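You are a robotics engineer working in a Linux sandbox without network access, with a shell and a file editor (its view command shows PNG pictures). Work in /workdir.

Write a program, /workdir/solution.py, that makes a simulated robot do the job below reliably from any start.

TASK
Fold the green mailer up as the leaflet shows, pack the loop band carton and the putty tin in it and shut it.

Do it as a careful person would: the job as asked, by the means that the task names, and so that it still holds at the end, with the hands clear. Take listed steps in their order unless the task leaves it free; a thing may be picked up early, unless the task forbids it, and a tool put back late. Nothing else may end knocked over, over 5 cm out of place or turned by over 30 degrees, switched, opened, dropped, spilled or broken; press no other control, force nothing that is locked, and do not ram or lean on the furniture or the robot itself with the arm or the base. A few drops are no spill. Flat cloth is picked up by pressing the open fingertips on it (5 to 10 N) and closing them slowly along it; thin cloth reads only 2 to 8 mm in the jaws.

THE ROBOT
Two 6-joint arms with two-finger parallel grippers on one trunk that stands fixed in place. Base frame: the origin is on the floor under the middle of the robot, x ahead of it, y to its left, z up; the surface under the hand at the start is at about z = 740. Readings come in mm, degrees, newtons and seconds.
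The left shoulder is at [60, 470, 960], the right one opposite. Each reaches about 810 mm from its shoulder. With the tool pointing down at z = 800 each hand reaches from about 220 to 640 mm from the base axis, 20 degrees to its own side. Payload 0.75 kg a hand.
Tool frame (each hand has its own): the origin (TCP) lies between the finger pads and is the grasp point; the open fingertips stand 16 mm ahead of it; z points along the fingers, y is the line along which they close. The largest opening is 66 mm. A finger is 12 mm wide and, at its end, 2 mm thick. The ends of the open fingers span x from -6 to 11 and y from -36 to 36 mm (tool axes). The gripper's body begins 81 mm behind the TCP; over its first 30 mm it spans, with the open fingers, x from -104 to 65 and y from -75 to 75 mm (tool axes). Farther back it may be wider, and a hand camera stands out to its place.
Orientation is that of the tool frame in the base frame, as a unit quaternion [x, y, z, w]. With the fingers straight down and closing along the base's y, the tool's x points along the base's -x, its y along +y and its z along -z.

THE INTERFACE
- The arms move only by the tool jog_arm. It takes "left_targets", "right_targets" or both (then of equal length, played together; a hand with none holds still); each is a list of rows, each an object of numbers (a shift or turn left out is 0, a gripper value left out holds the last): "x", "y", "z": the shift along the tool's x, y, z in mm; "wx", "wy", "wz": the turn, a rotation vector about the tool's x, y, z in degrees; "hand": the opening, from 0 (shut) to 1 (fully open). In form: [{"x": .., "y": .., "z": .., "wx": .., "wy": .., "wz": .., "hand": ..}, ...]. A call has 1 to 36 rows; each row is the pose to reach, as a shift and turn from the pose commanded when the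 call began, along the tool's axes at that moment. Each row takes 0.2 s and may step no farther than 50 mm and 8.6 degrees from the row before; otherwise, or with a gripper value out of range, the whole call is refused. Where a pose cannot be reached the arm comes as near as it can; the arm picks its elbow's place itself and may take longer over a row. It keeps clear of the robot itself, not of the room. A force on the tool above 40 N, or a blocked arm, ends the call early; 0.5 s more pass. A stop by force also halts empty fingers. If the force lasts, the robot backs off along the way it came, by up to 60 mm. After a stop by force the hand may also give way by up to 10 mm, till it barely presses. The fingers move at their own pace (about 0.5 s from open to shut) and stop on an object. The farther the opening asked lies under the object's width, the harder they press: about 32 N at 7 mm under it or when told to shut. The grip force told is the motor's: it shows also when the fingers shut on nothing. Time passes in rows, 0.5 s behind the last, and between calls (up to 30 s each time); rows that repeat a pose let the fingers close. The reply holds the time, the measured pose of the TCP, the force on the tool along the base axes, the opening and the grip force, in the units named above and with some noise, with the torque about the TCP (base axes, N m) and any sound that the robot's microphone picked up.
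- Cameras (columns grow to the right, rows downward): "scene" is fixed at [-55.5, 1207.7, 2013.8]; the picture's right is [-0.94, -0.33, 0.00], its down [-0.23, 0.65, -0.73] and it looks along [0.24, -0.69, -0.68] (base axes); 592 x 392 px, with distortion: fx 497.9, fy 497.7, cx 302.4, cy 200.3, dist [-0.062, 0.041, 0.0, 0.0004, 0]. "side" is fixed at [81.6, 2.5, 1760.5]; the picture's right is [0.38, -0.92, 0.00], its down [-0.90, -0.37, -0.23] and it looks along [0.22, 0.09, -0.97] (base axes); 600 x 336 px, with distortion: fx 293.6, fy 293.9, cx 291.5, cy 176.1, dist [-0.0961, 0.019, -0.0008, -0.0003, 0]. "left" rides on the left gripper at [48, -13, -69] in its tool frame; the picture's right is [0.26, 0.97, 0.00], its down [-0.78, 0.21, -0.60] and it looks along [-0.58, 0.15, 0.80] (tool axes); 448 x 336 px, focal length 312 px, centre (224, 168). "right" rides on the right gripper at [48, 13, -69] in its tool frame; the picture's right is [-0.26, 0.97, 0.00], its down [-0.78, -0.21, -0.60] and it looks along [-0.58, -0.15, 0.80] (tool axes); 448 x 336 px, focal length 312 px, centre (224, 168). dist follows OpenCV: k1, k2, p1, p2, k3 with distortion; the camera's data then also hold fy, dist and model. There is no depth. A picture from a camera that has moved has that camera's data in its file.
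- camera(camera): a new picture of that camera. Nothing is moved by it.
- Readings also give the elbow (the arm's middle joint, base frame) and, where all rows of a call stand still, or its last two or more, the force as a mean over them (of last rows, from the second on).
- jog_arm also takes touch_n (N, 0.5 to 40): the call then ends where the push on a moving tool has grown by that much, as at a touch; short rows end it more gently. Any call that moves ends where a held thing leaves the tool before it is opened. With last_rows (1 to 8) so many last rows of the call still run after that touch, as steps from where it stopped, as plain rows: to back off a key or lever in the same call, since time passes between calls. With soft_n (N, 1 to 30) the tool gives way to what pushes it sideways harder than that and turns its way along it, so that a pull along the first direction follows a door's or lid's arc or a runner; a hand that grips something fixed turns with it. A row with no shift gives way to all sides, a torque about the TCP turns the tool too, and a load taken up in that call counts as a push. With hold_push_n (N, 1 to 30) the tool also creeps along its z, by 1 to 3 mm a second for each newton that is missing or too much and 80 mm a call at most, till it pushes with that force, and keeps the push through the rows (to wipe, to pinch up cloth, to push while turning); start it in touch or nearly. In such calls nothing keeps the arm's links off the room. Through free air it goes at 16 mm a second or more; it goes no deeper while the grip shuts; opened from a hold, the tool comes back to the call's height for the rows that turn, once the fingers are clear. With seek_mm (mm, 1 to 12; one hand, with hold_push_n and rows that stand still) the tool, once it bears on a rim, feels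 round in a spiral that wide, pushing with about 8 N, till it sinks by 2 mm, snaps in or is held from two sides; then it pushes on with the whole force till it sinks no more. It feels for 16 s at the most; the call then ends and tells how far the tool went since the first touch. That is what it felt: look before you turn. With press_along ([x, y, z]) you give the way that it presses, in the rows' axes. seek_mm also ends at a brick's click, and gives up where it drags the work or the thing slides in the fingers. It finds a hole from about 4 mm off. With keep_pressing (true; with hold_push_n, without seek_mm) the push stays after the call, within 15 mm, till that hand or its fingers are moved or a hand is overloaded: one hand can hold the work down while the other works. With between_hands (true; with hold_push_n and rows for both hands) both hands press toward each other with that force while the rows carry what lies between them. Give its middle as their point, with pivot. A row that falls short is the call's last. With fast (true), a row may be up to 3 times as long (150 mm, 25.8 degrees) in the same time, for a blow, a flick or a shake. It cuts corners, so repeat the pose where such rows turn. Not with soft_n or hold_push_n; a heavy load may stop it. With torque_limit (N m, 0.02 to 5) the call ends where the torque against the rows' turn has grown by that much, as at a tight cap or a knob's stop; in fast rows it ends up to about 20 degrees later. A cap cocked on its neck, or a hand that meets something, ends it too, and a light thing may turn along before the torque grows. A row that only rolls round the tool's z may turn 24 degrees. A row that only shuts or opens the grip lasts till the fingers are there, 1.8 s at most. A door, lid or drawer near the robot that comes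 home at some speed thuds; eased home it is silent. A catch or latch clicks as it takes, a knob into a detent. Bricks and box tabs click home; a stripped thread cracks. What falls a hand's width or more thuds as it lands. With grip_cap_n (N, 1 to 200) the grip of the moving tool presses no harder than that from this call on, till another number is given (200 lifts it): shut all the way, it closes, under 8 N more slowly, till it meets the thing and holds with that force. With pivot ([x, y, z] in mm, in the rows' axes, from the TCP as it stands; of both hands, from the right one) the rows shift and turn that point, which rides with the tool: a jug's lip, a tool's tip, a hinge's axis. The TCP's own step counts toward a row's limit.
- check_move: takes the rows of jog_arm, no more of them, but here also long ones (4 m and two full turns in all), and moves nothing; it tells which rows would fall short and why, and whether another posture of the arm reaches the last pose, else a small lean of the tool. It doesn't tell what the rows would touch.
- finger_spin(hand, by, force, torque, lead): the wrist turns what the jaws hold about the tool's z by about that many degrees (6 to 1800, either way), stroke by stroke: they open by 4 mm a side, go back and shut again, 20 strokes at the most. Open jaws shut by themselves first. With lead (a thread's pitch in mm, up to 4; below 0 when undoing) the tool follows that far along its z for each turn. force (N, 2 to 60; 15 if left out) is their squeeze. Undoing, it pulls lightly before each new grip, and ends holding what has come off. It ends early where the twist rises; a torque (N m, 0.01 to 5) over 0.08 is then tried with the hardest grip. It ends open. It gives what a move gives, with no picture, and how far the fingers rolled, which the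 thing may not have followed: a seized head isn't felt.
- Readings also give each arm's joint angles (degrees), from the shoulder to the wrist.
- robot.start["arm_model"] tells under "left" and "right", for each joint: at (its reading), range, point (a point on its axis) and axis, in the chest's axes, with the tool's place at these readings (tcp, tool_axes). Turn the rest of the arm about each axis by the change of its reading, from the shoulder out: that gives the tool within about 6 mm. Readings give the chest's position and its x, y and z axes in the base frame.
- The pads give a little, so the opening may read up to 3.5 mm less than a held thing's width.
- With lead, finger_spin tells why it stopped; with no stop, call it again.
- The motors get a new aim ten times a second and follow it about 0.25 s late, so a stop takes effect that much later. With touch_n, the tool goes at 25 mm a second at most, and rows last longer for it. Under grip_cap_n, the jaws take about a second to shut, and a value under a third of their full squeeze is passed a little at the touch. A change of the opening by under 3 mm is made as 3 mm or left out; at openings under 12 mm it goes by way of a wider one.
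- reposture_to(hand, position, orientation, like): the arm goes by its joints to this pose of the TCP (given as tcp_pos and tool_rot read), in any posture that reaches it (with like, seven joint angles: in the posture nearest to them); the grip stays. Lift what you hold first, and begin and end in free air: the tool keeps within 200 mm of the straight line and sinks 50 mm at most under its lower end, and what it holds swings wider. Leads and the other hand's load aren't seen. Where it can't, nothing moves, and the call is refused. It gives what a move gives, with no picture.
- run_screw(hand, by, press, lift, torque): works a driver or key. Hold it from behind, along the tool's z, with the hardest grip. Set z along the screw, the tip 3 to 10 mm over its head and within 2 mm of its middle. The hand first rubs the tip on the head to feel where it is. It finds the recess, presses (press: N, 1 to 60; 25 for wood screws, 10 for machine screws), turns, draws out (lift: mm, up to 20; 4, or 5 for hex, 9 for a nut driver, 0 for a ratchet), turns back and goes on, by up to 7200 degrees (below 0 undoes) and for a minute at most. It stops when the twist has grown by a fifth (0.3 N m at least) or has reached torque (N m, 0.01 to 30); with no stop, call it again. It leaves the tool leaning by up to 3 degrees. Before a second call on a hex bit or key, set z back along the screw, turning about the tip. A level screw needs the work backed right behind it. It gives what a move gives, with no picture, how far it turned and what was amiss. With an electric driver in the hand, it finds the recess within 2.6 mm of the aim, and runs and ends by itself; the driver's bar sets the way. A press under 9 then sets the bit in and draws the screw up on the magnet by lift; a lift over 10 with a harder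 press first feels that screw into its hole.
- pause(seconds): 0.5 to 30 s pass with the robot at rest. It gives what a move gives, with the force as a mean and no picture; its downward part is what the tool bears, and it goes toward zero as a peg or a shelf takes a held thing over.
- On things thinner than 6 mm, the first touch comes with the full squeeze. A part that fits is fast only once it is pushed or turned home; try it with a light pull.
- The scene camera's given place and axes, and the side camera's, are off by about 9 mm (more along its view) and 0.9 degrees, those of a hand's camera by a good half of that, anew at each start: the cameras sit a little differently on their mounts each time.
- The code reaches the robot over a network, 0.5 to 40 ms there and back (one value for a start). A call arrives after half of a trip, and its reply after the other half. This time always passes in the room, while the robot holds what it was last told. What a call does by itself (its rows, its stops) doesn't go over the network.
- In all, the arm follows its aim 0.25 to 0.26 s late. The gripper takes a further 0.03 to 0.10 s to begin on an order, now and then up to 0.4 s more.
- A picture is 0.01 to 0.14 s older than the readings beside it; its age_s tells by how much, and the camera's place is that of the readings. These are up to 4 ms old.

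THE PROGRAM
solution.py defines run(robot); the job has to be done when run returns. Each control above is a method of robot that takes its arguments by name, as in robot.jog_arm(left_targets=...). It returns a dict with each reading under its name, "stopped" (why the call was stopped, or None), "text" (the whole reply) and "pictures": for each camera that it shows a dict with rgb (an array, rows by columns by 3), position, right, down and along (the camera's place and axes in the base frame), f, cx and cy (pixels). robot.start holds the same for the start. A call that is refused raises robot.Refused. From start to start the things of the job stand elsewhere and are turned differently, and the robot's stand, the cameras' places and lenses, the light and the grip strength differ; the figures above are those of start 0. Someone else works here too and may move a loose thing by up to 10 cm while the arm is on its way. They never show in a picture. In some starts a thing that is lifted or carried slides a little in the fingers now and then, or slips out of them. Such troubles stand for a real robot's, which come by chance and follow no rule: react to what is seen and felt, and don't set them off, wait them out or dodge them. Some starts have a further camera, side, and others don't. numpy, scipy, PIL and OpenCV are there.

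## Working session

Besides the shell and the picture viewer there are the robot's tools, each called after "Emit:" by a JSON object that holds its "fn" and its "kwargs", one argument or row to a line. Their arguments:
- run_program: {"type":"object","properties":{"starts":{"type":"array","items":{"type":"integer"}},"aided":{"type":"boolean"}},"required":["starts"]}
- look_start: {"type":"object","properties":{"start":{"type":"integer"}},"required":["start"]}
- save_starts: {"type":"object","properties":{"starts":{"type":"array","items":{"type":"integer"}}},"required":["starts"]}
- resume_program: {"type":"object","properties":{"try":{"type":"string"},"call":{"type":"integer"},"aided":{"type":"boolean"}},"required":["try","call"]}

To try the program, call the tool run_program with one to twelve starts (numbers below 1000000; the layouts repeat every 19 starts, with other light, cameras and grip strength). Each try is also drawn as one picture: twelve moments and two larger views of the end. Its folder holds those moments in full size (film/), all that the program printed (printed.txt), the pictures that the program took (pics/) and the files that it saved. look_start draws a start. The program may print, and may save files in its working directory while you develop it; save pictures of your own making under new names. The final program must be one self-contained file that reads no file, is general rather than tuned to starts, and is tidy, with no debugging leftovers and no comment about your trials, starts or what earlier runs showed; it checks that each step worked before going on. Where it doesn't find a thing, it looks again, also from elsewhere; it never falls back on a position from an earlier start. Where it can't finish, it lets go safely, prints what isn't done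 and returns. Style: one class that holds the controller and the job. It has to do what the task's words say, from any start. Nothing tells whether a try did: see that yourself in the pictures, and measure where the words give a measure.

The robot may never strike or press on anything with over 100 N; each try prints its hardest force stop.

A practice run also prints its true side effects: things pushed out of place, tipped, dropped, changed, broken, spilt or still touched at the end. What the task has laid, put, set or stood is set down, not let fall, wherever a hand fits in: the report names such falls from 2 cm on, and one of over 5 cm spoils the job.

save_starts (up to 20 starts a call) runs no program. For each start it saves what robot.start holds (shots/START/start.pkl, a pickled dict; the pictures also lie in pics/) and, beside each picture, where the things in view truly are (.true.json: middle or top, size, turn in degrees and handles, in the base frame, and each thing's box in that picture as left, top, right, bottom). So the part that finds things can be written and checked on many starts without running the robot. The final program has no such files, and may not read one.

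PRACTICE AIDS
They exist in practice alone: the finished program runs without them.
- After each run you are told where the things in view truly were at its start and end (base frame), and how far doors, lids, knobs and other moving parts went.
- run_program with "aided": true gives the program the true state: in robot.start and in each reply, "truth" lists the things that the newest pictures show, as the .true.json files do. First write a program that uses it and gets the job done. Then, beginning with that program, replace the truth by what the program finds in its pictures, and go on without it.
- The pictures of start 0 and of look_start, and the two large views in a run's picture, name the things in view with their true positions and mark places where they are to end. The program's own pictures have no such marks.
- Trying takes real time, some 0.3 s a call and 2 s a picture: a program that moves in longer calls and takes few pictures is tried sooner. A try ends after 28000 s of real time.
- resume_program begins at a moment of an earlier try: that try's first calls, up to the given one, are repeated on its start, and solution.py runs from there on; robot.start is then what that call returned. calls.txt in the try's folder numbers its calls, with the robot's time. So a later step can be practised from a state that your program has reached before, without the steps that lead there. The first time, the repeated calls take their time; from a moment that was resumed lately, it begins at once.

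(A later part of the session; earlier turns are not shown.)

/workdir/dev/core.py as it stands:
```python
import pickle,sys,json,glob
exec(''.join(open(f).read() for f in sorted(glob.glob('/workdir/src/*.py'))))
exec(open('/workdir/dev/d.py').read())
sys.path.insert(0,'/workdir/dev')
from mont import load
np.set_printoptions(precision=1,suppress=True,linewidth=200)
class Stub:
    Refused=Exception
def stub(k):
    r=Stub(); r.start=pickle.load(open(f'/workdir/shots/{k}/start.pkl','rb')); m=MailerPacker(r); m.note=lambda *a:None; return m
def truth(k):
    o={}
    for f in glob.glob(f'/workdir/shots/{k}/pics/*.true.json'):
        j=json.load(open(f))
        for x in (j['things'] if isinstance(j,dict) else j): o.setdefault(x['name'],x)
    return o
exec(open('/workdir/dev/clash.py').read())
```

```bash
cd /workdir && wc -l src/*.py dev/d.py dev/h.py dev/clash.py dev/core.py && cat src/a_head.py src/b_arm.py
```

```text
  278 src/a_head.py
  187 src/b_arm.py
  172 src/c_calib.py
   88 src/c_see.py
  262 src/d_fold.py
   62 dev/d.py
   24 dev/h.py
   38 dev/clash.py
   17 dev/core.py
 1128 total
"""Folds the green mailer, packs the carton and the tin in it and shuts it.

Lengths are in mm, forces in N. Mailer frame: origin under the middle of the floor, u toward the
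lid, v to the left, w up. The pose of a hand is the point between its fingertips and its tool axes.
"""
from collections import namedtuple

import cv2
import numpy as np
from scipy import ndimage
from scipy.optimize import least_squares
from scipy.spatial.transform import Rotation

HANDS = ('left', 'right')
SIDE = {'left': 1, 'right': -1}
OTHER = {'left': 'right', 'right': 'left'}
TABLE, TABLE_FRICTION = 740.0, 0.35
X, Y, Z = np.eye(3)

# The arms: lengths, ranges, and how far the soft joints (degrees) yield to a torque (N m).
UPPER_ARM, FOREARM, HAND_LENGTH = np.array([60.0, 0.0, 300.0]), 300.0, 199.7
JOINT_MIN = np.radians([-175, -104, 2, -175, -105, -175])
JOINT_MAX = np.radians([175, 70, 178, 175, 126, 175])
JOINT_SAG = np.array([0.0, 0.14, 0.21, 0.4, 0.35, 0.5])
JOINT_GIVE = np.array([0.72, 0.18, 0.21, 0.8, 0.45, 0.8])
JOINT_BIAS = np.array([-0.06, 0.05, 0.0, 0.04, 0.17, 0.0])
JOINT_DRAG = np.array([0.12, 0.25, 0.33, 0.13, 0.19, 0.13])
TIP = np.array([3.9, 0.0, 16.0])
OPENING = 66.0
FINGER_LINES = np.array([[(-9.67, 35.24, -10), (-1.05, 33, 16)], [(-1.05, 33, 16), (8.91, 33, 16)],
                         [(8.91, 34.67, 16), (14.49, 45.26, -10)]])

HAND_PARTS = np.array([[(-22, -75, -111), (22, 75, -81)], [(25, -32, -105), (68, 32, -60)],
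                       [(-104, -32, -155), (-45, 32, -95)], [(-38, -38, -235), (38, 38, -111)]], float)
HAND_HULL = np.array([(x, y, z) for part in HAND_PARTS for x in part[:, 0] for y in part[:, 1] for z in part[:, 2]])
STAND_FRONT, STAND_TOP = 175.0, 835.0

# Views of the flat blank: u, v of the spot looked at, distance, tilt, heading and roll of the hand.
SURVEY_VIEWS = [(70, 20, 380, 0, 0, 0), (40, 110, 300, -10, 0, 60), (0, 170, 240, 0, 0, 95), (30, 140, 240, 25, 50, -10),
                (120, 60, 300, 20, 0, 10), (60, 40, 260, 15, 0, -60), (60, 140, 220, 20, -50, 40),
                (90, 120, 190, -10, 0, -20)]

# The left half of the flat blank's outline.
CARD = 3.0
HALF_OUTLINE = [
    (-113, 0), (-116.2, 8.5), (-124.1, 11.2), (-124.1, 95), (-122.1, 95), (-120, 127.1), (-106.2, 152),
    (-67.5, 152), (-65, 149), (-65, 95), (-61.7, 98.3), (-62.6, 161.3), (-58.5, 161.3), (-55.4, 228.5),
    (-45, 228.5), (-43, 229.7), (-22, 229.7), (-20, 228.5), (20, 228.5), (22, 229.7), (43, 229.7),
    (45, 228.5), (55.4, 228.5), (58.5, 161.3), (62.6, 161.3), (61.7, 98.3), (65, 95), (65, 149),
    (67.5, 152), (106.2, 152), (120, 127.1), (122.1, 95), (124.1, 95), (124.1, 87.2), (127.5, 87.2),
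    (129.5, 98.4), (138.5, 112.3), (153.3, 125.7), (177.4, 140.7), (218.6, 140.7), (237.5, 87.2),
    (244.5, 87.4), (244.5, 82.2), (281.4, 82.2), (290, 79.4), (297.1, 73.2), (301, 63.4), (301, 0)]
OUTLINE = np.array(HALF_OUTLINE + [(u, -v) for u, v in HALF_OUTLINE[-2:0:-1]], float)

# The panels: the one that each hangs on, its crease (a point and the way outward) and its outline when flat.
Panel = namedtuple('Panel', 'parent crease outward outline')
PANELS = {
    'floor': Panel(None, (0, 0), (1, 0), [(-61.5, -98.3), (61.5, -98.3), (61.5, 98.3), (-61.5, 98.3)]),
    'front': Panel('floor', (-61.5, 0), (-1, 0), [
        (-61.5, 95), (-124.1, 95), (-124.1, 11.2), (-116.2, 8.5), (-113, 0), (-116.2, -8.5), (-124.1, -11.2),
        (-124.1, -95), (-61.5, -95)]),
    'back': Panel('floor', (61.5, 0), (1, 0), [(61.5, -95), (124.5, -95), (124.5, 95), (61.5, 95)]),
    'lid': Panel('back', (124.5, 0), (1, 0), [(124.5, -87.2), (244.2, -87.2), (244.2, 87.2), (124.5, 87.2)]),
    'flap': Panel('lid', (244.2, 0), (1, 0), [
        (244.2, -82.2), (281.4, -82.2), (290, -79.4), (297.1, -73.2), (301, -63.4), (301, 63.4), (297.1, 73.2),
        (290, 79.4), (281.4, 82.2), (244.2, 82.2)])}
for _hand in HANDS:
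    for _name, _parent, _v, _outline in (
            ('front ear', 'front', 95, [(-65, 95), (-65, 149), (-67.5, 152), (-106.2, 152), (-120, 127.1), (-122.1, 95)]),
            ('back ear', 'back', 95, [(122.1, 95), (120, 127.1), (106.2, 152), (67.5, 152), (65, 149), (65, 95)]),
            ('wall', 'floor', 98.3, [(61.7, 98.3), (62.6, 161.3), (-62.6, 161.3), (-61.7, 98.3)]),
            ('rim', _hand + ' wall', 161.3, [(58.5, 161.3), (58.2, 168.2), (-58.2, 168.2), (-58.5, 161.3)]),
            ('lining', _hand + ' rim', 168.2, [(58.2, 168.2), (55.4, 228.5), (-55.4, 228.5), (-58.2, 168.2)]),
            ('wing', 'lid', 87.2, [(237.5, 87.2), (218.6, 140.7), (177.4, 140.7), (153.3, 125.7), (138.5, 112.3),
                                   (129.5, 98.4), (127.5, 87.2)])):
        PANELS[f'{_hand} {_name}'] = Panel(_parent, (0, SIDE[_hand] * _v), (0, SIDE[_hand]),
                                           [(u, SIDE[_hand] * v) for u, v in _outline[::SIDE[_hand]]])

BOUNDS = np.array([[(*np.min(p.outline, 0), 0), (*np.max(p.outline, 0), CARD)] for p in PANELS.values()])

# The blank in cells of a quarter of a millimetre: 2 on its green face, 1 on its cut edge.
SHEET_CORNER = np.array([-130.0, -235.0])
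SHEET = cv2.fillPoly(np.zeros((1880, 1750), np.uint8), [np.int32(np.round(4 * (OUTLINE - SHEET_CORNER)))], 1)
SHEET += cv2.erode(SHEET, np.ones((5, 5), np.uint8))

ROLL_PATH = [(4, 8, 45, 0, 0, 0), (15, 18, 45, 0, 0, 1), (30, 28, 48, 0, 0, 1), (50, 38, 62, 0, 0, 1.5), (68, 50, 78, 12, 0, 2),
             (82, 65, 86, 26, 0, 2), (89, 80, 90, 30, 0, 2.5), (89, 80, 90, 30, 56, 2.5), (90, 105, 90, 30, 52, 3),
             (90, 130, 90, 30, 36, 3), (90, 155, 90, 30, 22, 2), (90, 180, 90, 30, 10, 0)]

Pose = namedtuple('Pose', 'p R gap push', defaults=(None, (0.0, 0.0, 0.0)))


class Failed(Exception):
    """A step that cannot be finished."""


def unit(v):
    v = np.asarray(v, float)
    return v / np.linalg.norm(v)


def sin(degrees):
    return np.sin(np.radians(degrees))


def cos(degrees):
    return np.cos(np.radians(degrees))


def turn(rotvec):
    """The matrix of a rotation vector given in degrees."""
    return cv2.Rodrigues(np.radians(np.asarray(rotvec, float)))[0]


def rotvec(R):
    return Rotation.from_matrix(R).as_rotvec(degrees=True)


def tool_axes(fingers, back):
    """Tool axes from the way the fingers point and, roughly, the side that the camera is on."""
    z = unit(fingers)
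    x = unit(back - z * (z @ back))
    return np.column_stack([x, np.cross(z, x), z])


def folded(name, angles):
    """The turn and the shift that take a panel from the flat blank to its place at these crease angles."""
    panel = PANELS[name]
    if panel.parent is None:
        return np.eye(3), np.zeros(3)
    R, shift = folded(panel.parent, angles)
    fold = turn(angles.get(name, 0.0) * np.array([panel.outward[1], -panel.outward[0], 0]))
    crease = np.array([*panel.crease, CARD / 2])
    return R @ fold, shift + R @ (crease - fold @ crease)


def about_y(a):
    c, s = np.cos(a), np.sin(a)
    return np.array([[c, 0, s], [0, 1, 0], [-s, 0, c]])


def about_z(a):
    c, s = np.cos(a), np.sin(a)
    return np.array([[c, -s, 0], [s, c, 0], [0, 0, 1]])


def shoulder(hand):
    return np.array([60.0, 470.0 * SIDE[hand], 960.0])


def forward(hand, q):
    """TCP, tool axes, joint axes and a point on each axis, for the joint angles q (radians)."""
    side, base = SIDE[hand], shoulder(hand)
    waist = about_z(-side * q[0])
    upper = waist @ about_y(q[1])
    fore = upper @ about_y(q[2])
    rolled = fore @ about_z(-side * q[3])
    R = rolled @ about_y(q[4]) @ about_z(-side * q[5])
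    elbow = base + upper @ UPPER_ARM
    wrist = elbow + fore[:, 2] * FOREARM
    axes = np.array([-side * Z, waist[:, 1], waist[:, 1], -side * fore[:, 2], rolled[:, 1], -side * R[:, 2]])
    return wrist + R[:, 2] * HAND_LENGTH, R, axes, np.array([base, base, elbow, wrist, wrist, wrist])


def inverse(hand, p, R):
    """The joint angles for a pose of the TCP, with elbow up and wrist down; None if out of reach."""
    side, wrist = SIDE[hand], p - R[:, 2] * HAND_LENGTH - shoulder(hand)
    upper, kink = np.linalg.norm(UPPER_ARM), np.arctan2(UPPER_ARM[0], UPPER_ARM[2])
    stretch = (wrist @ wrist - upper ** 2 - FOREARM ** 2) / (2 * upper * FOREARM)
    if abs(stretch) > 1:
        return None
    bend, heading = np.arccos(stretch), np.arctan2(wrist[1], wrist[0])
    lift = (np.arctan2(np.hypot(*wrist[:2]), wrist[2])
            - np.arctan2(FOREARM * np.sin(bend), upper + FOREARM * np.cos(bend)))
    M = (about_z(heading) @ about_y(lift + bend)).T @ R
    return np.array([-side * heading, lift - kink, bend + kink, -side * np.arctan2(M[1, 2], M[0, 2]),
                     np.arccos(np.clip(M[2, 2], -1, 1)), -side * np.arctan2(M[2, 1], -M[2, 0])])


def project(picture, place, axes, points):
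    """The pixels of points, for a camera at place with the axes right, down and along as columns."""
    d = (points - place) @ axes
    x, y = np.moveaxis(d[..., :2] / np.maximum(d[..., 2:], 1.0), -1, 0)
    if 'dist' in picture:
        k1, k2, p1, p2, k3 = picture['dist']
        r = np.minimum(x * x + y * y, 3)
        gain = 1 + k1 * r + k2 * r * r + k3 * r ** 3
        x, y = x * gain + 2 * p1 * x * y + p2 * (r + 2 * x * x), y * gain + p1 * (r + 2 * y * y) + 2 * p2 * x * y
    return np.stack([picture['f'] * x + picture['cx'], picture.get('fy', picture['f']) * y + picture['cy']], -1)


def rays_of(picture, axes, pixels):
    """The unit directions in which a camera sees these pixels."""
    lens = np.array([[picture['f'], 0, picture['cx']], [0, picture.get('fy', picture['f']), picture['cy']], [0, 0, 1]])
    flat = cv2.undistortPoints(np.reshape(pixels, (-1, 1, 2)).astype(float), lens, np.array(picture.get('dist', [0.0] * 5)))
    rays = np.column_stack([flat[:, 0], np.ones(len(flat))]) @ axes.T
    return rays / np.linalg.norm(rays, axis=1)[:, None]


def camera_pose(picture):
    U, _, V = np.linalg.svd(np.array([picture['right'], picture['down'], picture['along']], float).T)
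    return np.array(picture['position'], float), U @ V


def sample(image, pixels, outside=0.0):
    return ndimage.map_coordinates(image, [pixels[..., 1], pixels[..., 0]], order=1, cval=outside)


def chroma(rgb):
    return rgb.astype(np.float32) @ np.float32([-0.5, 1, -0.5])


def greenness(rgb):
    f = cv2.GaussianBlur(rgb.astype(np.float32), (0, 0), 0.7)
    return (f[..., 1] - np.maximum(f[..., 0], f[..., 2] - 2)) / (f.mean(-1) + 12)


def edge_points(polygon, step):
    """Points along a polygon's sides and the direction of the side at each."""
    points, ways = [], []
    for a, b in zip(polygon, np.roll(polygon, -1, 0)):
        length = np.linalg.norm(b - a)
        if length >= 6:
            n = max(1, int((length - 4) / step))
            points.append(a + ((2 + (np.arange(n) + 0.5) / n * (length - 4)) / length)[:, None] * (b - a))
            ways.append(np.tile((b - a) / length, (n, 1)))
    return np.vstack(points), np.vstack(ways)


BORDERS = np.array([(k, *point, w, *way, 0) for k, panel in enumerate(PANELS.values())
                    for point, way in zip(*edge_points(np.array(panel.outline, float), 4.0)) for w in (0, CARD)])


def shaped(angles):
    """The turns and the shifts of all panels at these crease angles."""
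    return tuple(map(np.array, zip(*(folded(name, angles) for name in PANELS))))


def borders(shape, which=slice(None), along=0.0):
    """Points on the borders of the panels' faces, in the mailer's frame."""
    rows = BORDERS[which]
    turns, shifts = (a[rows[:, 0].astype(int)] for a in shape)
    return np.einsum('nij,nj->ni', turns, rows[:, 1:4] + along * rows[:, 4:]) + shifts


def cast(shape, place, rays):
    """For each ray: how far off it meets the card, and whether on a green face rather than a cut edge."""
    turns, shifts = shape
    starts, ways = np.einsum('pji,pj->pi', turns, place - shifts), (rays @ turns + 1e-9).astype(np.float32)
    a, b = ((BOUNDS[:, k] - starts).astype(np.float32)[:, None] / ways for k in (0, 1))
    near, far = np.minimum(a, b).max(-1), np.maximum(a, b).min(-1)
    panel, ray = np.nonzero((near < far) & (near > 0))
    reach = near[panel, ray, None] + (far - near)[panel, ray, None] * np.linspace(0, 1, 5)
    cells = np.int32(4 * (starts[panel, None, :2] + reach[..., None] * ways[panel, ray, None, :2] - SHEET_CORNER) + 0.5)
    sheet = SHEET[cells[..., 1], cells[..., 0]]
    reach = np.where(sheet > 0, reach, np.inf).min(1)
    order = np.argsort(-reach)
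    depth, green = np.full(len(rays), np.inf), np.zeros(len(rays), bool)
    depth[ray[order]], green[ray[order]] = reach[order], sheet[order, 0] == 2
    return depth, green


def edge_normals(picture, camera, points, ways, outward):
    """Pixels of edge points and the unit normals of the edges there, on the side of outward."""
    pixels = project(picture, *camera, points)
    along = project(picture, *camera, points + 0.5 * ways) - pixels
    normals = np.column_stack([-along[:, 1], along[:, 0]])
    normals *= np.sign((normals * (project(picture, *camera, points + 0.5 * outward) - pixels)).sum(1))[:, None]
    return pixels, normals / (np.linalg.norm(normals, axis=1)[:, None] + 1e-9)


def half_level(image, pixels, normals):
    """How far along the normals a nearby fall of the image lies, and how high it is."""
    profile = sample(image, pixels[:, None] + np.arange(-4, 4.1, 0.5)[:, None] * normals[:, None])
    high, low = profile[:, :3].mean(1), profile[:, -3:].mean(1)
    return 0.5 * ((profile[:, 2:-2] - low[:, None]) / (high - low + 1e-6)[:, None]).sum(1) - 3.25, high - low


class MailerPacker:
    """The controller of both arms and the job."""

    def __init__(self, robot):
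        self.robot = robot
        self.reading = robot.start
        self.command = {}
        self.drift = {hand: np.zeros(6) for hand in HANDS}
        self.aim = {}
        self.errors = {hand: np.zeros(18) for hand in HANDS}
        self.mount = {}
        self.clear_view = {}
        self.sightings = []
        self.box = None
        self.angles = dict.fromkeys(list(PANELS)[1:], 0.0)
        for hand in HANDS:
            place, axes = camera_pose(robot.start['pictures'][hand])
            p, R = forward(hand, self.joints(hand))[:2]
            self.mount[hand] = R.T @ (place - p), R.T @ axes
            self.aim[hand] = self.pose(hand)

    # ---------------------------------------------------------------- where the hands truly are

    def joints(self, hand):
        R = Rotation.from_quat(self.reading[hand + '_tool_rot']).as_matrix()
        q = inverse(hand, np.array(self.reading[hand + '_tcp_pos'], float), R)
        return q if q is not None else np.radians(np.delete(self.reading[hand + '_joint angles'], 2))

    def true_tool(self, hand, q, errors=None):
        """The TCP and tool axes at the joint readings q, with the arm's errors taken out.

        errors: six joint offsets, shift and turn of the arm's base, shift and turn of its camera.
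        """
        e = self.errors[hand] if errors is None else errors
        p, R = forward(hand, q + np.radians(e[:6]))[:2]
        lean = turn(e[9:12])
        return shoulder(hand) + e[6:9] + lean @ (p - shoulder(hand)), lean @ R

    def true_camera(self, hand, q, errors=None):
        e = self.errors[hand] if errors is None else errors
        p, R = self.true_tool(hand, q, e)
        place, axes = self.mount[hand]
        return p + R @ (place + e[12:15]), R @ turn(e[15:18]) @ axes

    def pose(self, hand):
        p, R = self.true_tool(hand, self.joints(hand))
        return Pose(p + R @ TIP, R, self.reading[hand + '_gripper_width'])

    def joints_for(self, hand, pose):
        """The joint readings at which the hand truly has this pose; None if it cannot."""
        e = self.errors[hand]
        back = turn(-e[9:12])
        q = inverse(hand, shoulder(hand) + back @ (pose.p - pose.R @ TIP - shoulder(hand) - e[6:9]), back @ pose.R)
        if q is None:
            return None
        q = q - np.radians(e[:6])
        return q if (q > JOINT_MIN + 0.03).all() and (q < JOINT_MAX - 0.03).all() and q[2] > 0.3 else None

    @staticmethod
    def room(pose):
        """How far the hand's body is from the table and from the stand that the arms are on."""
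        body = pose.p + (HAND_HULL - TIP) @ pose.R.T
        points = np.vstack([body, (body + pose.p) / 2, pose.p])
        return min(body[:, 2].min() - TABLE, np.maximum(points[:, 0] - STAND_FRONT, points[:, 2] - STAND_TOP).min())

    # ---------------------------------------------------------------- moving

    @staticmethod
    def loads(hand, q, push):
        """The joint torques (N m) that bear the arm's weight, and those that make the push."""
        p, R, axes, points = forward(hand, q)
        masses = ((0.8, points[1:3].mean(0), 2), (0.75, points[2:4].mean(0), 3),
                  (0.9, points[3] + R @ [-15, 0, 75], 6))
        weight = np.zeros(6)
        for mass, centre, n in masses:
            weight[:n] += 9.81e-3 * mass * np.cross(axes, centre - points)[:n, 2]
        return weight, 1e-3 * np.cross(axes, p + R @ TIP - points) @ np.asarray(push, float)

    def motor_pose(self, hand, q, push, drift):
        """What to command so that the soft, dragging joints come to rest at q."""
        weight, work = self.loads(hand, q, push)
        drag = JOINT_DRAG + np.array([0, 0.07 * abs(weight[1]), 0, 0, 0, 0])
        return forward(hand, q + np.radians(JOINT_BIAS + JOINT_SAG * weight + JOINT_GIVE * work + drag * drift))[:2]

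    def anchor(self, hand):
        """Commands the present pose anew, so that later shifts start from a known command."""
        here = self.pose(hand)
        self.drift[hand] = np.zeros(6)
        p, R = self.motor_pose(hand, self.joints(hand), here.push, 0.0)
        self.reading = self.robot.reposture_to(hand=hand, position=p.tolist(),
                                               orientation=Rotation.from_matrix(R).as_quat().tolist())
        self.command[hand], self.aim[hand] = (p, R), here._replace(gap=self.aim[hand].gap)

    def steps(self, paths, speed, spin):
        """Both hands' paths cut into rows; a path that is shorter waits at its end."""
        rows = {hand: [] for hand in paths}
        last = {hand: self.aim[hand] for hand in paths}
        for k in range(max(map(len, paths.values()))):
            goals = {hand: path[min(k, len(path) - 1)] for hand, path in paths.items()}
            turns = {hand: rotvec(last[hand].R.T @ goal.R) for hand, goal in goals.items()}
            n = max(max(np.linalg.norm(goal.p - last[hand].p) / speed, np.linalg.norm(turns[hand]) / spin)
                    for hand, goal in goals.items())
            n = max(1, int(np.ceil(5 * n - 1e-6)))
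            for hand, goal in goals.items():
                a = last[hand]
                gap = a.gap if goal.gap is None else goal.gap
                for t in np.arange(1, n + 1) / n:
                    rows[hand].append(Pose(a.p + t * (goal.p - a.p), a.R @ turn(t * turns[hand]),
                                           a.gap + t * (gap - a.gap),
                                           (1 - t) * np.asarray(a.push) + t * np.asarray(goal.push)))
                last[hand] = rows[hand][-1]
        return rows

    def move(self, speed=150.0, spin=33.0, rest=0, **paths):
        """Takes the hands along straight pieces through lists of poses (mm/s, degrees/s)."""
        paths = {hand: [path] if isinstance(path, Pose) else list(path) for hand, path in paths.items()}
        rows = self.steps(paths, speed, spin)
        plan = {}
        for hand in rows:
            plan[hand] = self.motor_rows(hand, rows[hand] + rows[hand][-1:] * rest)
        count = len(next(iter(plan.values())))
        for first in range(0, count, 36):
            if not self.play({hand: plan[hand][first:first + 36] for hand in plan}):
                return False
        return True

    def motor_rows(self, hand, poses):
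        drift, rows = self.drift[hand], []
        q = self.joints_for(hand, self.aim[hand])
        q = self.joints(hand) if q is None else q
        for pose in poses:
            before, q = q, self.joints_for(hand, pose)
            if q is None:
                raise Failed(f'the {hand} hand cannot reach {np.round(pose.p).tolist()}')
            drift = np.clip(drift + np.degrees(q - before) / 0.15, -1, 1)
            rows.append((pose, drift, self.motor_pose(hand, q, pose.push, drift)))
        return rows

    def play(self, plan):
        """One call of jog_arm; tells whether it ran to its end."""
        targets = {}
        for hand, rows in plan.items():
            p0, R0 = self.command[hand]
            targets[hand + '_targets'] = [
                dict(zip(('x', 'y', 'z', 'wx', 'wy', 'wz', 'hand'),
                         map(float, [*R0.T @ (p - p0), *rotvec(R0.T @ R), np.clip(pose.gap / OPENING, 0, 1)])))
                for pose, _, (p, R) in rows]
        self.reading = self.robot.jog_arm(**targets)
        whole = not self.reading['stopped'] and 'out of reach' not in self.reading['text']
        for hand, rows in plan.items():
            self.aim[hand], self.drift[hand], self.command[hand] = rows[-1]
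            if not whole:
                self.anchor(hand)
        return whole

    def swing(self, **goals):
        """Takes the hands to their goals through free air, joint by joint."""
        paths = {}
        for hand, goal in goals.items():
            a, b = self.joints(hand), self.joints_for(hand, goal)
            if b is None:
                raise Failed(f'the {hand} hand cannot reach {np.round(goal.p).tolist()}')
            low = min(self.aim[hand].p[2], goal.p[2])
            paths[hand] = []
            for t in np.linspace(0, 1, 7)[1:-1]:
                p, R = self.true_tool(hand, a + t * (b - a))
                p = p + R @ TIP
                paths[hand].append(Pose(np.append(p[:2], max(p[2], low)), R, goal.gap))
            paths[hand].append(goal)
        return self.move(speed=190.0, spin=35.0, rest=1, **paths)

    # ---------------------------------------------------------------- the mailer's frame

    def at(self, u, v, w):
        return np.array([*self.box[:2], TABLE]) + self.way(u, v, w)

    def way(self, u, v, w):
        return about_z(np.radians(self.box[2])) @ np.array([u, v, w], float)

    def local(self, p):
        return about_z(-np.radians(self.box[2])) @ (p - np.array([*self.box[:2], TABLE]))


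    def on(self, name, point, angles):
        """Where a point of the flat blank is when the creases stand at these angles."""
        R, shift = folded(name, angles)
        return self.at(*R @ np.array(point, float) + shift)
```

```bash
cd /workdir && cat src/d_fold.py && cat dev/h.py dev/e26.py
```

```text
    # ---------------------------------------------------------------- ways to hold and to fold

    def finger(self, hand, point, slope, heading=0.0, gap=0.0, push=(0, 0, 0), roll=0.0):
        """The pose with the lower fingertip at a point of the mailer's frame.

        The hand comes from its own side, sloping down, turned toward the lid by heading. Its camera
        is on the side of the front wall, unless it is rolled about the fingers.
        """
        level = self.way(sin(heading), -SIDE[hand] * cos(heading), 0)
        fingers, upward = cos(slope) * level - sin(slope) * Z, sin(slope) * level + cos(slope) * Z
        R = tool_axes(fingers, SIDE[hand] * np.cross(Z, -level)) @ turn(SIDE[hand] * roll * Z)
        return Pose(self.at(*point) + upward * gap / 2, R, gap, self.way(*push))

    def carried(self, pose, name, before, after):
        """The pose that a hand takes when the panel that it holds goes from one set of angles to another."""
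        (R0, shift0), (R1, shift1) = folded(name, before), folded(name, after)
        frame = about_z(np.radians(self.box[2]))
        return pose._replace(p=self.at(*R1 @ R0.T @ (self.local(pose.p) - shift0) + shift1),
                             R=frame @ R1 @ R0.T @ frame.T @ pose.R)

    def press(self, poses, force):
        """Lowers closed fingers to these poses on the card, and presses."""
        self.move(**{hand: pose._replace(p=pose.p + 8 * Z) for hand, pose in poses.items()}, speed=100)
        self.move(**{hand: [pose._replace(p=pose.p + Z, push=-f * Z) for f in (0, force)] for hand, pose in poses.items()},
                  speed=25, rest=1)

    def let_up(self, hands, height=25):
        """Takes the push off fingers before lifting them, so that they drag nothing along."""
        paths = {}
        for hand in hands:
            aim = self.aim[hand]
            free = aim._replace(p=np.append(self.pose(hand).p[:2], aim.p[2]), push=(0, 0, 0))
            self.aim[hand] = free._replace(push=(0, 0, aim.push[2]))
            paths[hand] = [self.aim[hand], free, free, free._replace(p=free.p + height * Z)]
        self.move(**paths, speed=80)

    def slide(self, goal, carrying=None):
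        """Takes the mailer to another place under the fingers that press on it; a hand may also carry it."""
        start, aims = self.box.copy(), dict(self.aim)
        paths = {hand: [] for hand in HANDS}
        for t in np.linspace(0, 1, 7):
            box = start + t * (goal - start)
            R = about_z(np.radians(box[2] - start[2]))
            for hand, aim in aims.items():
                p = np.append(box[:2], TABLE) + R @ (aim.p - np.append(start[:2], TABLE))
                paths[hand].append(aim._replace(p=p, R=R @ aim.R))
        for hand, path in paths.items():
            drags = [unit(b.p - a.p + 1e-9) * TABLE_FRICTION * -a.push[2] for a, b in zip(path, path[1:])]
            paths[hand] = [pose._replace(push=pose.push + drag) for pose, drag in zip(path, drags[:1] + drags)] + path[-1:]
        self.move(**paths, speed=60, spin=15, rest=1)
        self.box = np.array(goal, float)

    def hold(self, hand, holder, force, **others):
        """Puts a hand down on the card to keep it in place, while the other hand gets ready."""
        self.swing(**{hand: holder._replace(p=holder.p + 70 * Z)}, **others)
        self.press({hand: holder}, force)

    def tip(self, hand):
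        """Where the lower fingertip is, in the mailer's frame."""
        pose = self.pose(hand)
        return self.local(pose.p - pose.R[:, 1] * np.sign(pose.R[2, 1]) * self.aim[hand].gap / 2)

    def pry(self, hand, creases, edge, top, roll=0.0):
        """Lifts a flat panel's edge so far that its crease keeps it off the table; tells whether it came along.

        An upright finger is set on the table, slid against the edge and raised a little. That leaves
        a chink under the edge, which the finger, now leaning back, catches for the second lift.
        """
        helper, held = OTHER[hand], self.aim[OTHER[hand]]
        inward = -np.array([*PANELS[creases[-1]].outward, 0.0])
        heading, stand = 90 * inward[0], np.array([*edge, 0.5]) - 4 * inward

        def lifter(point, slope, force=0.0, down=0.0):
            return self.finger(hand, point, slope, heading, OPENING, force * inward - down * Z, roll)

        def meet_edge(slope):
            self.move(**{hand: [lifter(stand + 4 * Z, slope), lifter(stand, slope), lifter(stand, slope, down=2)]},
                      speed=30, rest=1)
            table = self.tip(hand)[2]
            for lift in (-0.5, 0.0, 0.4):
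                self.move(**{hand: lifter((*edge, table + lift), slope, 4)}, speed=20, rest=1)
                if (self.tip(hand) - stand) @ inward > 2:
                    break
            return np.append(self.tip(hand)[:2], table)

        self.move(**{hand: lifter(stand + 8 * Z, 80)}, speed=100)
        touch = meet_edge(80)
        for height in np.arange(3, 7.1):
            self.move(**{hand: lifter(touch + height * Z, 80, 4)}, speed=20)
            if self.tip(hand)[2] > touch[2] + 1 + len(creases):
                break
        self.move(**{hand: [lifter(touch + 2.5 * Z, 80)] * 2 + [lifter(stand + 2.5 * Z, 80)]}, speed=10)
        self.note('chink', height, self.tsum())
        touch = meet_edge(72)
        arc = []
        for bend in np.linspace(0, top, 7):
            R, shift = folded(creases[-1], dict.fromkeys(creases, bend))
            arc.append((touch + R @ [*edge, 0] + shift - [*edge, 0], max(72, 6 + bend * len(creases))))
        forces = np.array([5.5, 5.5, 5.5, 5, 4, 3.5, 3]) * (1.0 if len(creases) == 1 else 0.7)
        self.move(**{hand: [lifter(*stop, force) for stop, force in zip(arc, forces)],
                     helper: held._replace(push=held.push - self.way(*2.5 * inward))}, speed=30, rest=2)
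        end, slope = arc[-1]
        overrun = (self.tip(hand) - end) @ inward
        self.note('pry', (touch - stand) @ inward, self.tip(hand) - end, self.tsum())
        away = [(point - 2 * inward, slope) for point, slope in arc[-1:3:-1]]
        self.move(**{hand: [lifter(*stop) for stop in away] + [lifter(np.append(stand[:2], away[-1][0][2]) - 10 * inward, 72)],
                     helper: held}, speed=30)
        return overrun < 5

    def under(self, name, edge, angles, face, depth):
        """Where a fingertip is when a panel's edge bears on the finger, depth away from the tip.

        face is how steep that side of the finger is; a steeper panel bears on the tip itself.
        """
        R, shift = folded(name, angles)
        outward = np.array([*PANELS[name].outward, 0.0])
        along = R @ outward
        if along @ outward > cos(face) and along[2] >= -0.5:
            along = cos(face) * outward + sin(face) * Z
        return R @ np.array([*edge, 0.0]) + shift - depth * along
    def withdraw(self, **lengths):
        """Draws the hands back along their fingers."""
        self.move(**{hand: self.aim[hand]._replace(p=self.aim[hand].p - length * self.aim[hand].R[:, 2], push=(0, 0, 0))
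                     for hand, length in lengths.items()})

    # ---------------------------------------------------------------- the steps of the leaflet

    def shift_blank(self, goal):
        poses = {hand: self.finger(hand, (60, 75 * SIDE[hand], CARD), 58) for hand in HANDS}
        self.swing(**{hand: pose._replace(p=pose.p + 80 * Z) for hand, pose in poses.items()})
        self.press(poses, 7)
        self.slide(np.array(goal, float))
        self.let_up(HANDS, 60)

    def raise_back(self):
        """Takes the lid by a wing and with it bends the back wall far over, so that it stays upright."""
        fingers = -(sin(20) * X + cos(20) * Y)
        flat = Pose(self.at(*np.array([212, 140.7, CARD / 2]) + 16 * fingers),
                    tool_axes(self.way(*fingers), self.way(1, 0, 0)), 0.0)
        home = self.box.copy()

        def grip(back, wing):
            box, self.box = self.box, home
            local = self.carried(flat, 'left wing', {}, {'left wing': wing, 'back': back, 'lid': 2})
            p, R = self.local(local.p), about_z(np.radians(box[2] - home[2])) @ local.R
            self.box = box
            return Pose(self.at(*p), R, 0.0)

        taken = grip(0, 42)
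        upward = taken.R[:, 1] * np.sign(taken.R[2, 1])
        entry = [Pose(self.at(212 + 0.36 * (v - 140), v, w) + 17 * upward, taken.R, 34.0)
                 for v, w in ((160, 70), (150, 12), (143, 3.5), (132, 4.5))]
        holder = self.finger('right', (-30, -140, CARD), 45, 10)
        self.swing(left=entry[0], right=holder._replace(p=holder.p + 70 * Z))
        self.press({'right': holder}, 12)
        self.move(left=entry[1], speed=80)
        self.move(left=entry[2:] + [taken._replace(gap=34.0)], speed=25)
        self.move(left=taken, rest=4)
        self.move(left=[grip(*a) for a in ((8, 40), (20, 35), (35, 28), (50, 20), (65, 12))], speed=60, spin=25)
        self.slide(np.array([395.0, 0, 0]))
        for back in (80, 95, 110, 125, 135, 145):
            self.move(left=grip(back, 5), speed=60, spin=25)
        self.shot('side', 'scene')
        self.reading = self.robot.pause(seconds=15)
        self.move(left=[grip(back, 5) for back in (130, 115, 100, 86)], speed=60, spin=25)
        self.move(left=self.aim['left']._replace(gap=40.0), rest=3)
        self.withdraw(left=60)
        self.let_up(['right'], 50)
        self.angles.update({'back': 84, 'left wing': 15})

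    def raise_front(self):
        def pusher(angle, force=0.0, off=0.0):
            tip = self.under('front', (-124.1, -20), {'front': angle}, 68, 11) - off * X
            push = force * np.array([sin(max(angle, 80)), 0, cos(max(angle, 80))])
            return self.finger('left', np.append(tip[:2], max(tip[2], 2.0)), 70, 90, 36, push, 180)

        self.hold('right', self.finger('right', (20, -88, CARD), 47, 3), 16,
                  left=self.finger('left', (-128, -20, 70), 80, 90, OPENING, roll=180))
        for _ in range(3):
            if self.pry('left', ['front'], (-124.1, -20), 45, 180):
                break
        self.note('pried', self.tsum())
        self.move(left=pusher(12, off=12), speed=80)
        self.move(left=[pusher(12), pusher(12, 2)] + [pusher(angle, 2) for angle in (20, 30, 40, 50, 60, 70)], speed=30)
        self.move(left=[pusher(angle, 2) for angle in (85, 100, 115, 130, 145)], speed=40)
        self.shot('side')
        self.reading = self.robot.pause(seconds=15)
        self.move(left=[pusher(angle) for angle in (135, 120, 105, 90, 75, 65)], speed=40)
        self.withdraw(left=50)
        self.angles['front'] = 85

    def fold_ear(self, hand, end, angle):
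        """Sweeps an ear of the standing front or back wall in, this far, and lets it spring back."""
        name, side = f'{hand} {end} ear', SIDE[hand]
        outward = 1 if end == 'back' else -1

        def pusher(bend, off=0.0, force=0.0):
            angles = {**self.angles, name: bend}
            R = folded(name, angles)[0]
            heading = np.interp(bend, (0, 120), (-10, 35) if end == 'back' else (10, 20))
            pose = self.finger(hand, (0, 0, 0), 47, heading, push=force * R[:, 2])
            normal = self.way(*R[:, 2])
            reach = 5 * abs(normal @ pose.R[:, 0]) + 2 * abs(normal @ pose.R[:, 1])
            return pose._replace(p=self.on(name, (74 * outward, 138 * side, -reach - off), angles))

        now = self.angles[name]
        ready = pusher(now, 8)
        self.swing(**{hand: ready._replace(p=ready.p - 90 * ready.R[:, 2])})
        self.move(**{hand: ready}, speed=100)
        self.move(**{hand: [pusher(bend, force=bend / 120) for bend in np.linspace(now, angle, 11)]}, speed=50)
        self.reading = self.robot.pause(seconds=10)
        self.note('held', self.tsum())
        self.move(**{hand: [pusher(bend) for bend in np.linspace(angle, 60, 5)]}, speed=60)
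        self.withdraw(**{hand: 90})
        self.angles[name] = 0.58 * angle

    def clamp_pose(self, hand, angle, gap, back=0.0, push=(0, 0, 0)):
        pose = self.finger(hand, (-61.5, 58 * SIDE[hand], 50), 50, roll=90, push=push)
        pose = self.carried(pose, 'front', {'front': 90}, {'front': angle})
        return pose._replace(p=pose.p - back * pose.R[:, 2], gap=gap)

    def clamp(self, hand, **others):
        """Takes the front wall by its top, stands it upright and presses the mailer down with it."""
        now = self.angles['front']
        self.swing(**{hand: self.clamp_pose(hand, now, 30, 80)}, **others)
        self.move(**{hand: self.clamp_pose(hand, now, 30)}, speed=80)
        self.move(**{hand: self.clamp_pose(hand, now, 0)}, rest=4)
        self.move(**{hand: [self.clamp_pose(hand, 87, 0), self.clamp_pose(hand, 87, 0, push=(0, 0, -12))]}, speed=30, rest=1)
        self.angles['front'] = 87

    def unclamp(self, hand):
        here = self.pose(hand)
        self.move(**{hand: [here._replace(gap=0.0)] * 2 + [here._replace(gap=30.0)]}, rest=3)
        self.withdraw(**{hand: 80})

    def roller(self, hand, wall, roll, slope, tilt, gap=0.0, force=0.0, off=0.0):
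        """The pose with the inner fingertip on the lining, when the wall and the two creases of its top stand so."""
        side, name = SIDE[hand], hand + ' lining'
        angles = {hand + ' wall': wall, hand + ' rim': roll / 2, name: roll / 2}
        tip = self.under(name, (-5, 228.5 * side), angles, slope + 22, min(22, 8 + (wall + roll) / 5)) + off * side * Y
        normal = folded(name, angles)[0][:, 2]
        R = turn(self.box[2] * Z) @ turn(-tilt * Y) @ turn((slope - 90) * side * X) @ tool_axes(-Z, -X)
        return Pose(self.at(*tip[:2], max(tip[2], 3.0)) + side * R[:, 1] * gap / 2, R, gap, self.way(*force * normal))

    def fold_side(self, hand):
        side = SIDE[hand]
        self.clamp(OTHER[hand], **{hand: self.finger(hand, (-10, 232 * side, 70), 80, 0, OPENING)})
        self.note('clamped', self.tsum())
        self.pry(hand, [hand + part for part in (' wall', ' rim', ' lining')], (-10, 228.5 * side), 27)
        self.note('pried', self.tsum())
        self.move(**{hand: self.roller(hand, 4, 8, 45, 0, off=15)}, speed=80)
        for state in ROLL_PATH:
            self.move(**{hand: self.roller(hand, *state)}, speed=30)
            self.note('roll', state, self.tsum())
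            self.shot(hand, tag=str(state[:2]))
        self.move(**{hand: self.aim[hand]._replace(gap=0.0)}, rest=5)
        self.note('pinched', self.tsum())
        self.move(**{hand: self.aim[hand]._replace(gap=30.0)}, rest=3)
        self.withdraw(**{hand: 80})
        self.unclamp(OTHER[hand])
        self.angles.update({hand + part: 90.0 for part in (' wall', ' rim', ' lining', ' front ear', ' back ear')})
TN={'front':'FW','back':'BW','lid':'L','flap':'TF'}
for _h in HANDS:
    for _a,_b in (('front ear','FE'),('back ear','BE'),('wall','OW'),('rim','WT'),('lining','IW'),('wing','LW')): TN[_h+' '+_a]=_h[0].upper()+_b
def sync(d):
    d.shot('side'); d.note('sync',d.tbox-d.box,d.tsum()); d.box=d.tbox.copy(); d.angles={k:d.ta.get(v,0.) for k,v in TN.items()}
def wait(d,s): d.reading=d.robot.pause(seconds=s); d.note('waited',d.tsum())
def _located(s,doubts,left,share):
    s.tsum(); s.note('LOC',s.box,'vs',s.tbox,'share',share,' '.join(f"{TN[k]}={s.angles[k]:.1f}~{left[k]:.1f}({s.ta.get(TN[k])})" for k in doubts))
Dev.located=_located
def start(d,run,name):
    d.restore(run,name); d.loud=True
    if not isinstance(d.__dict__.get('angles'),dict) or 'front' not in d.angles: d.angles=dict.fromkeys(TN,0.)
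_mr=MailerPacker.motor_rows
def _motor_rows(s,hand,poses):
    worst=min((min(g for g in card_gap(s,p,s.angles) if g[1]!='finger') for p in poses[::2]+poses[-1:]))
    hh=min(hand_gap(p,s.aim[OTHER[hand]]) for p in poses[-1:])
    if worst[0]<10: s.note('  CLASH',hand,*worst)
    return _mr(s,hand,poses)
Dev.motor_rows=_motor_rows

_ts=Dev.tsum
def _tsum(s):
    t=_ts(s); return ' '.join(w for w in t.split() if ':' not in w or abs(float(w.split(':')[1]))>2)
Dev.tsum=_tsum
def main(d):
    start(d,'037_start16','ears'); d.loud=False
    d.fold_side('left'); d.inspect(); d.shot('scene')
```

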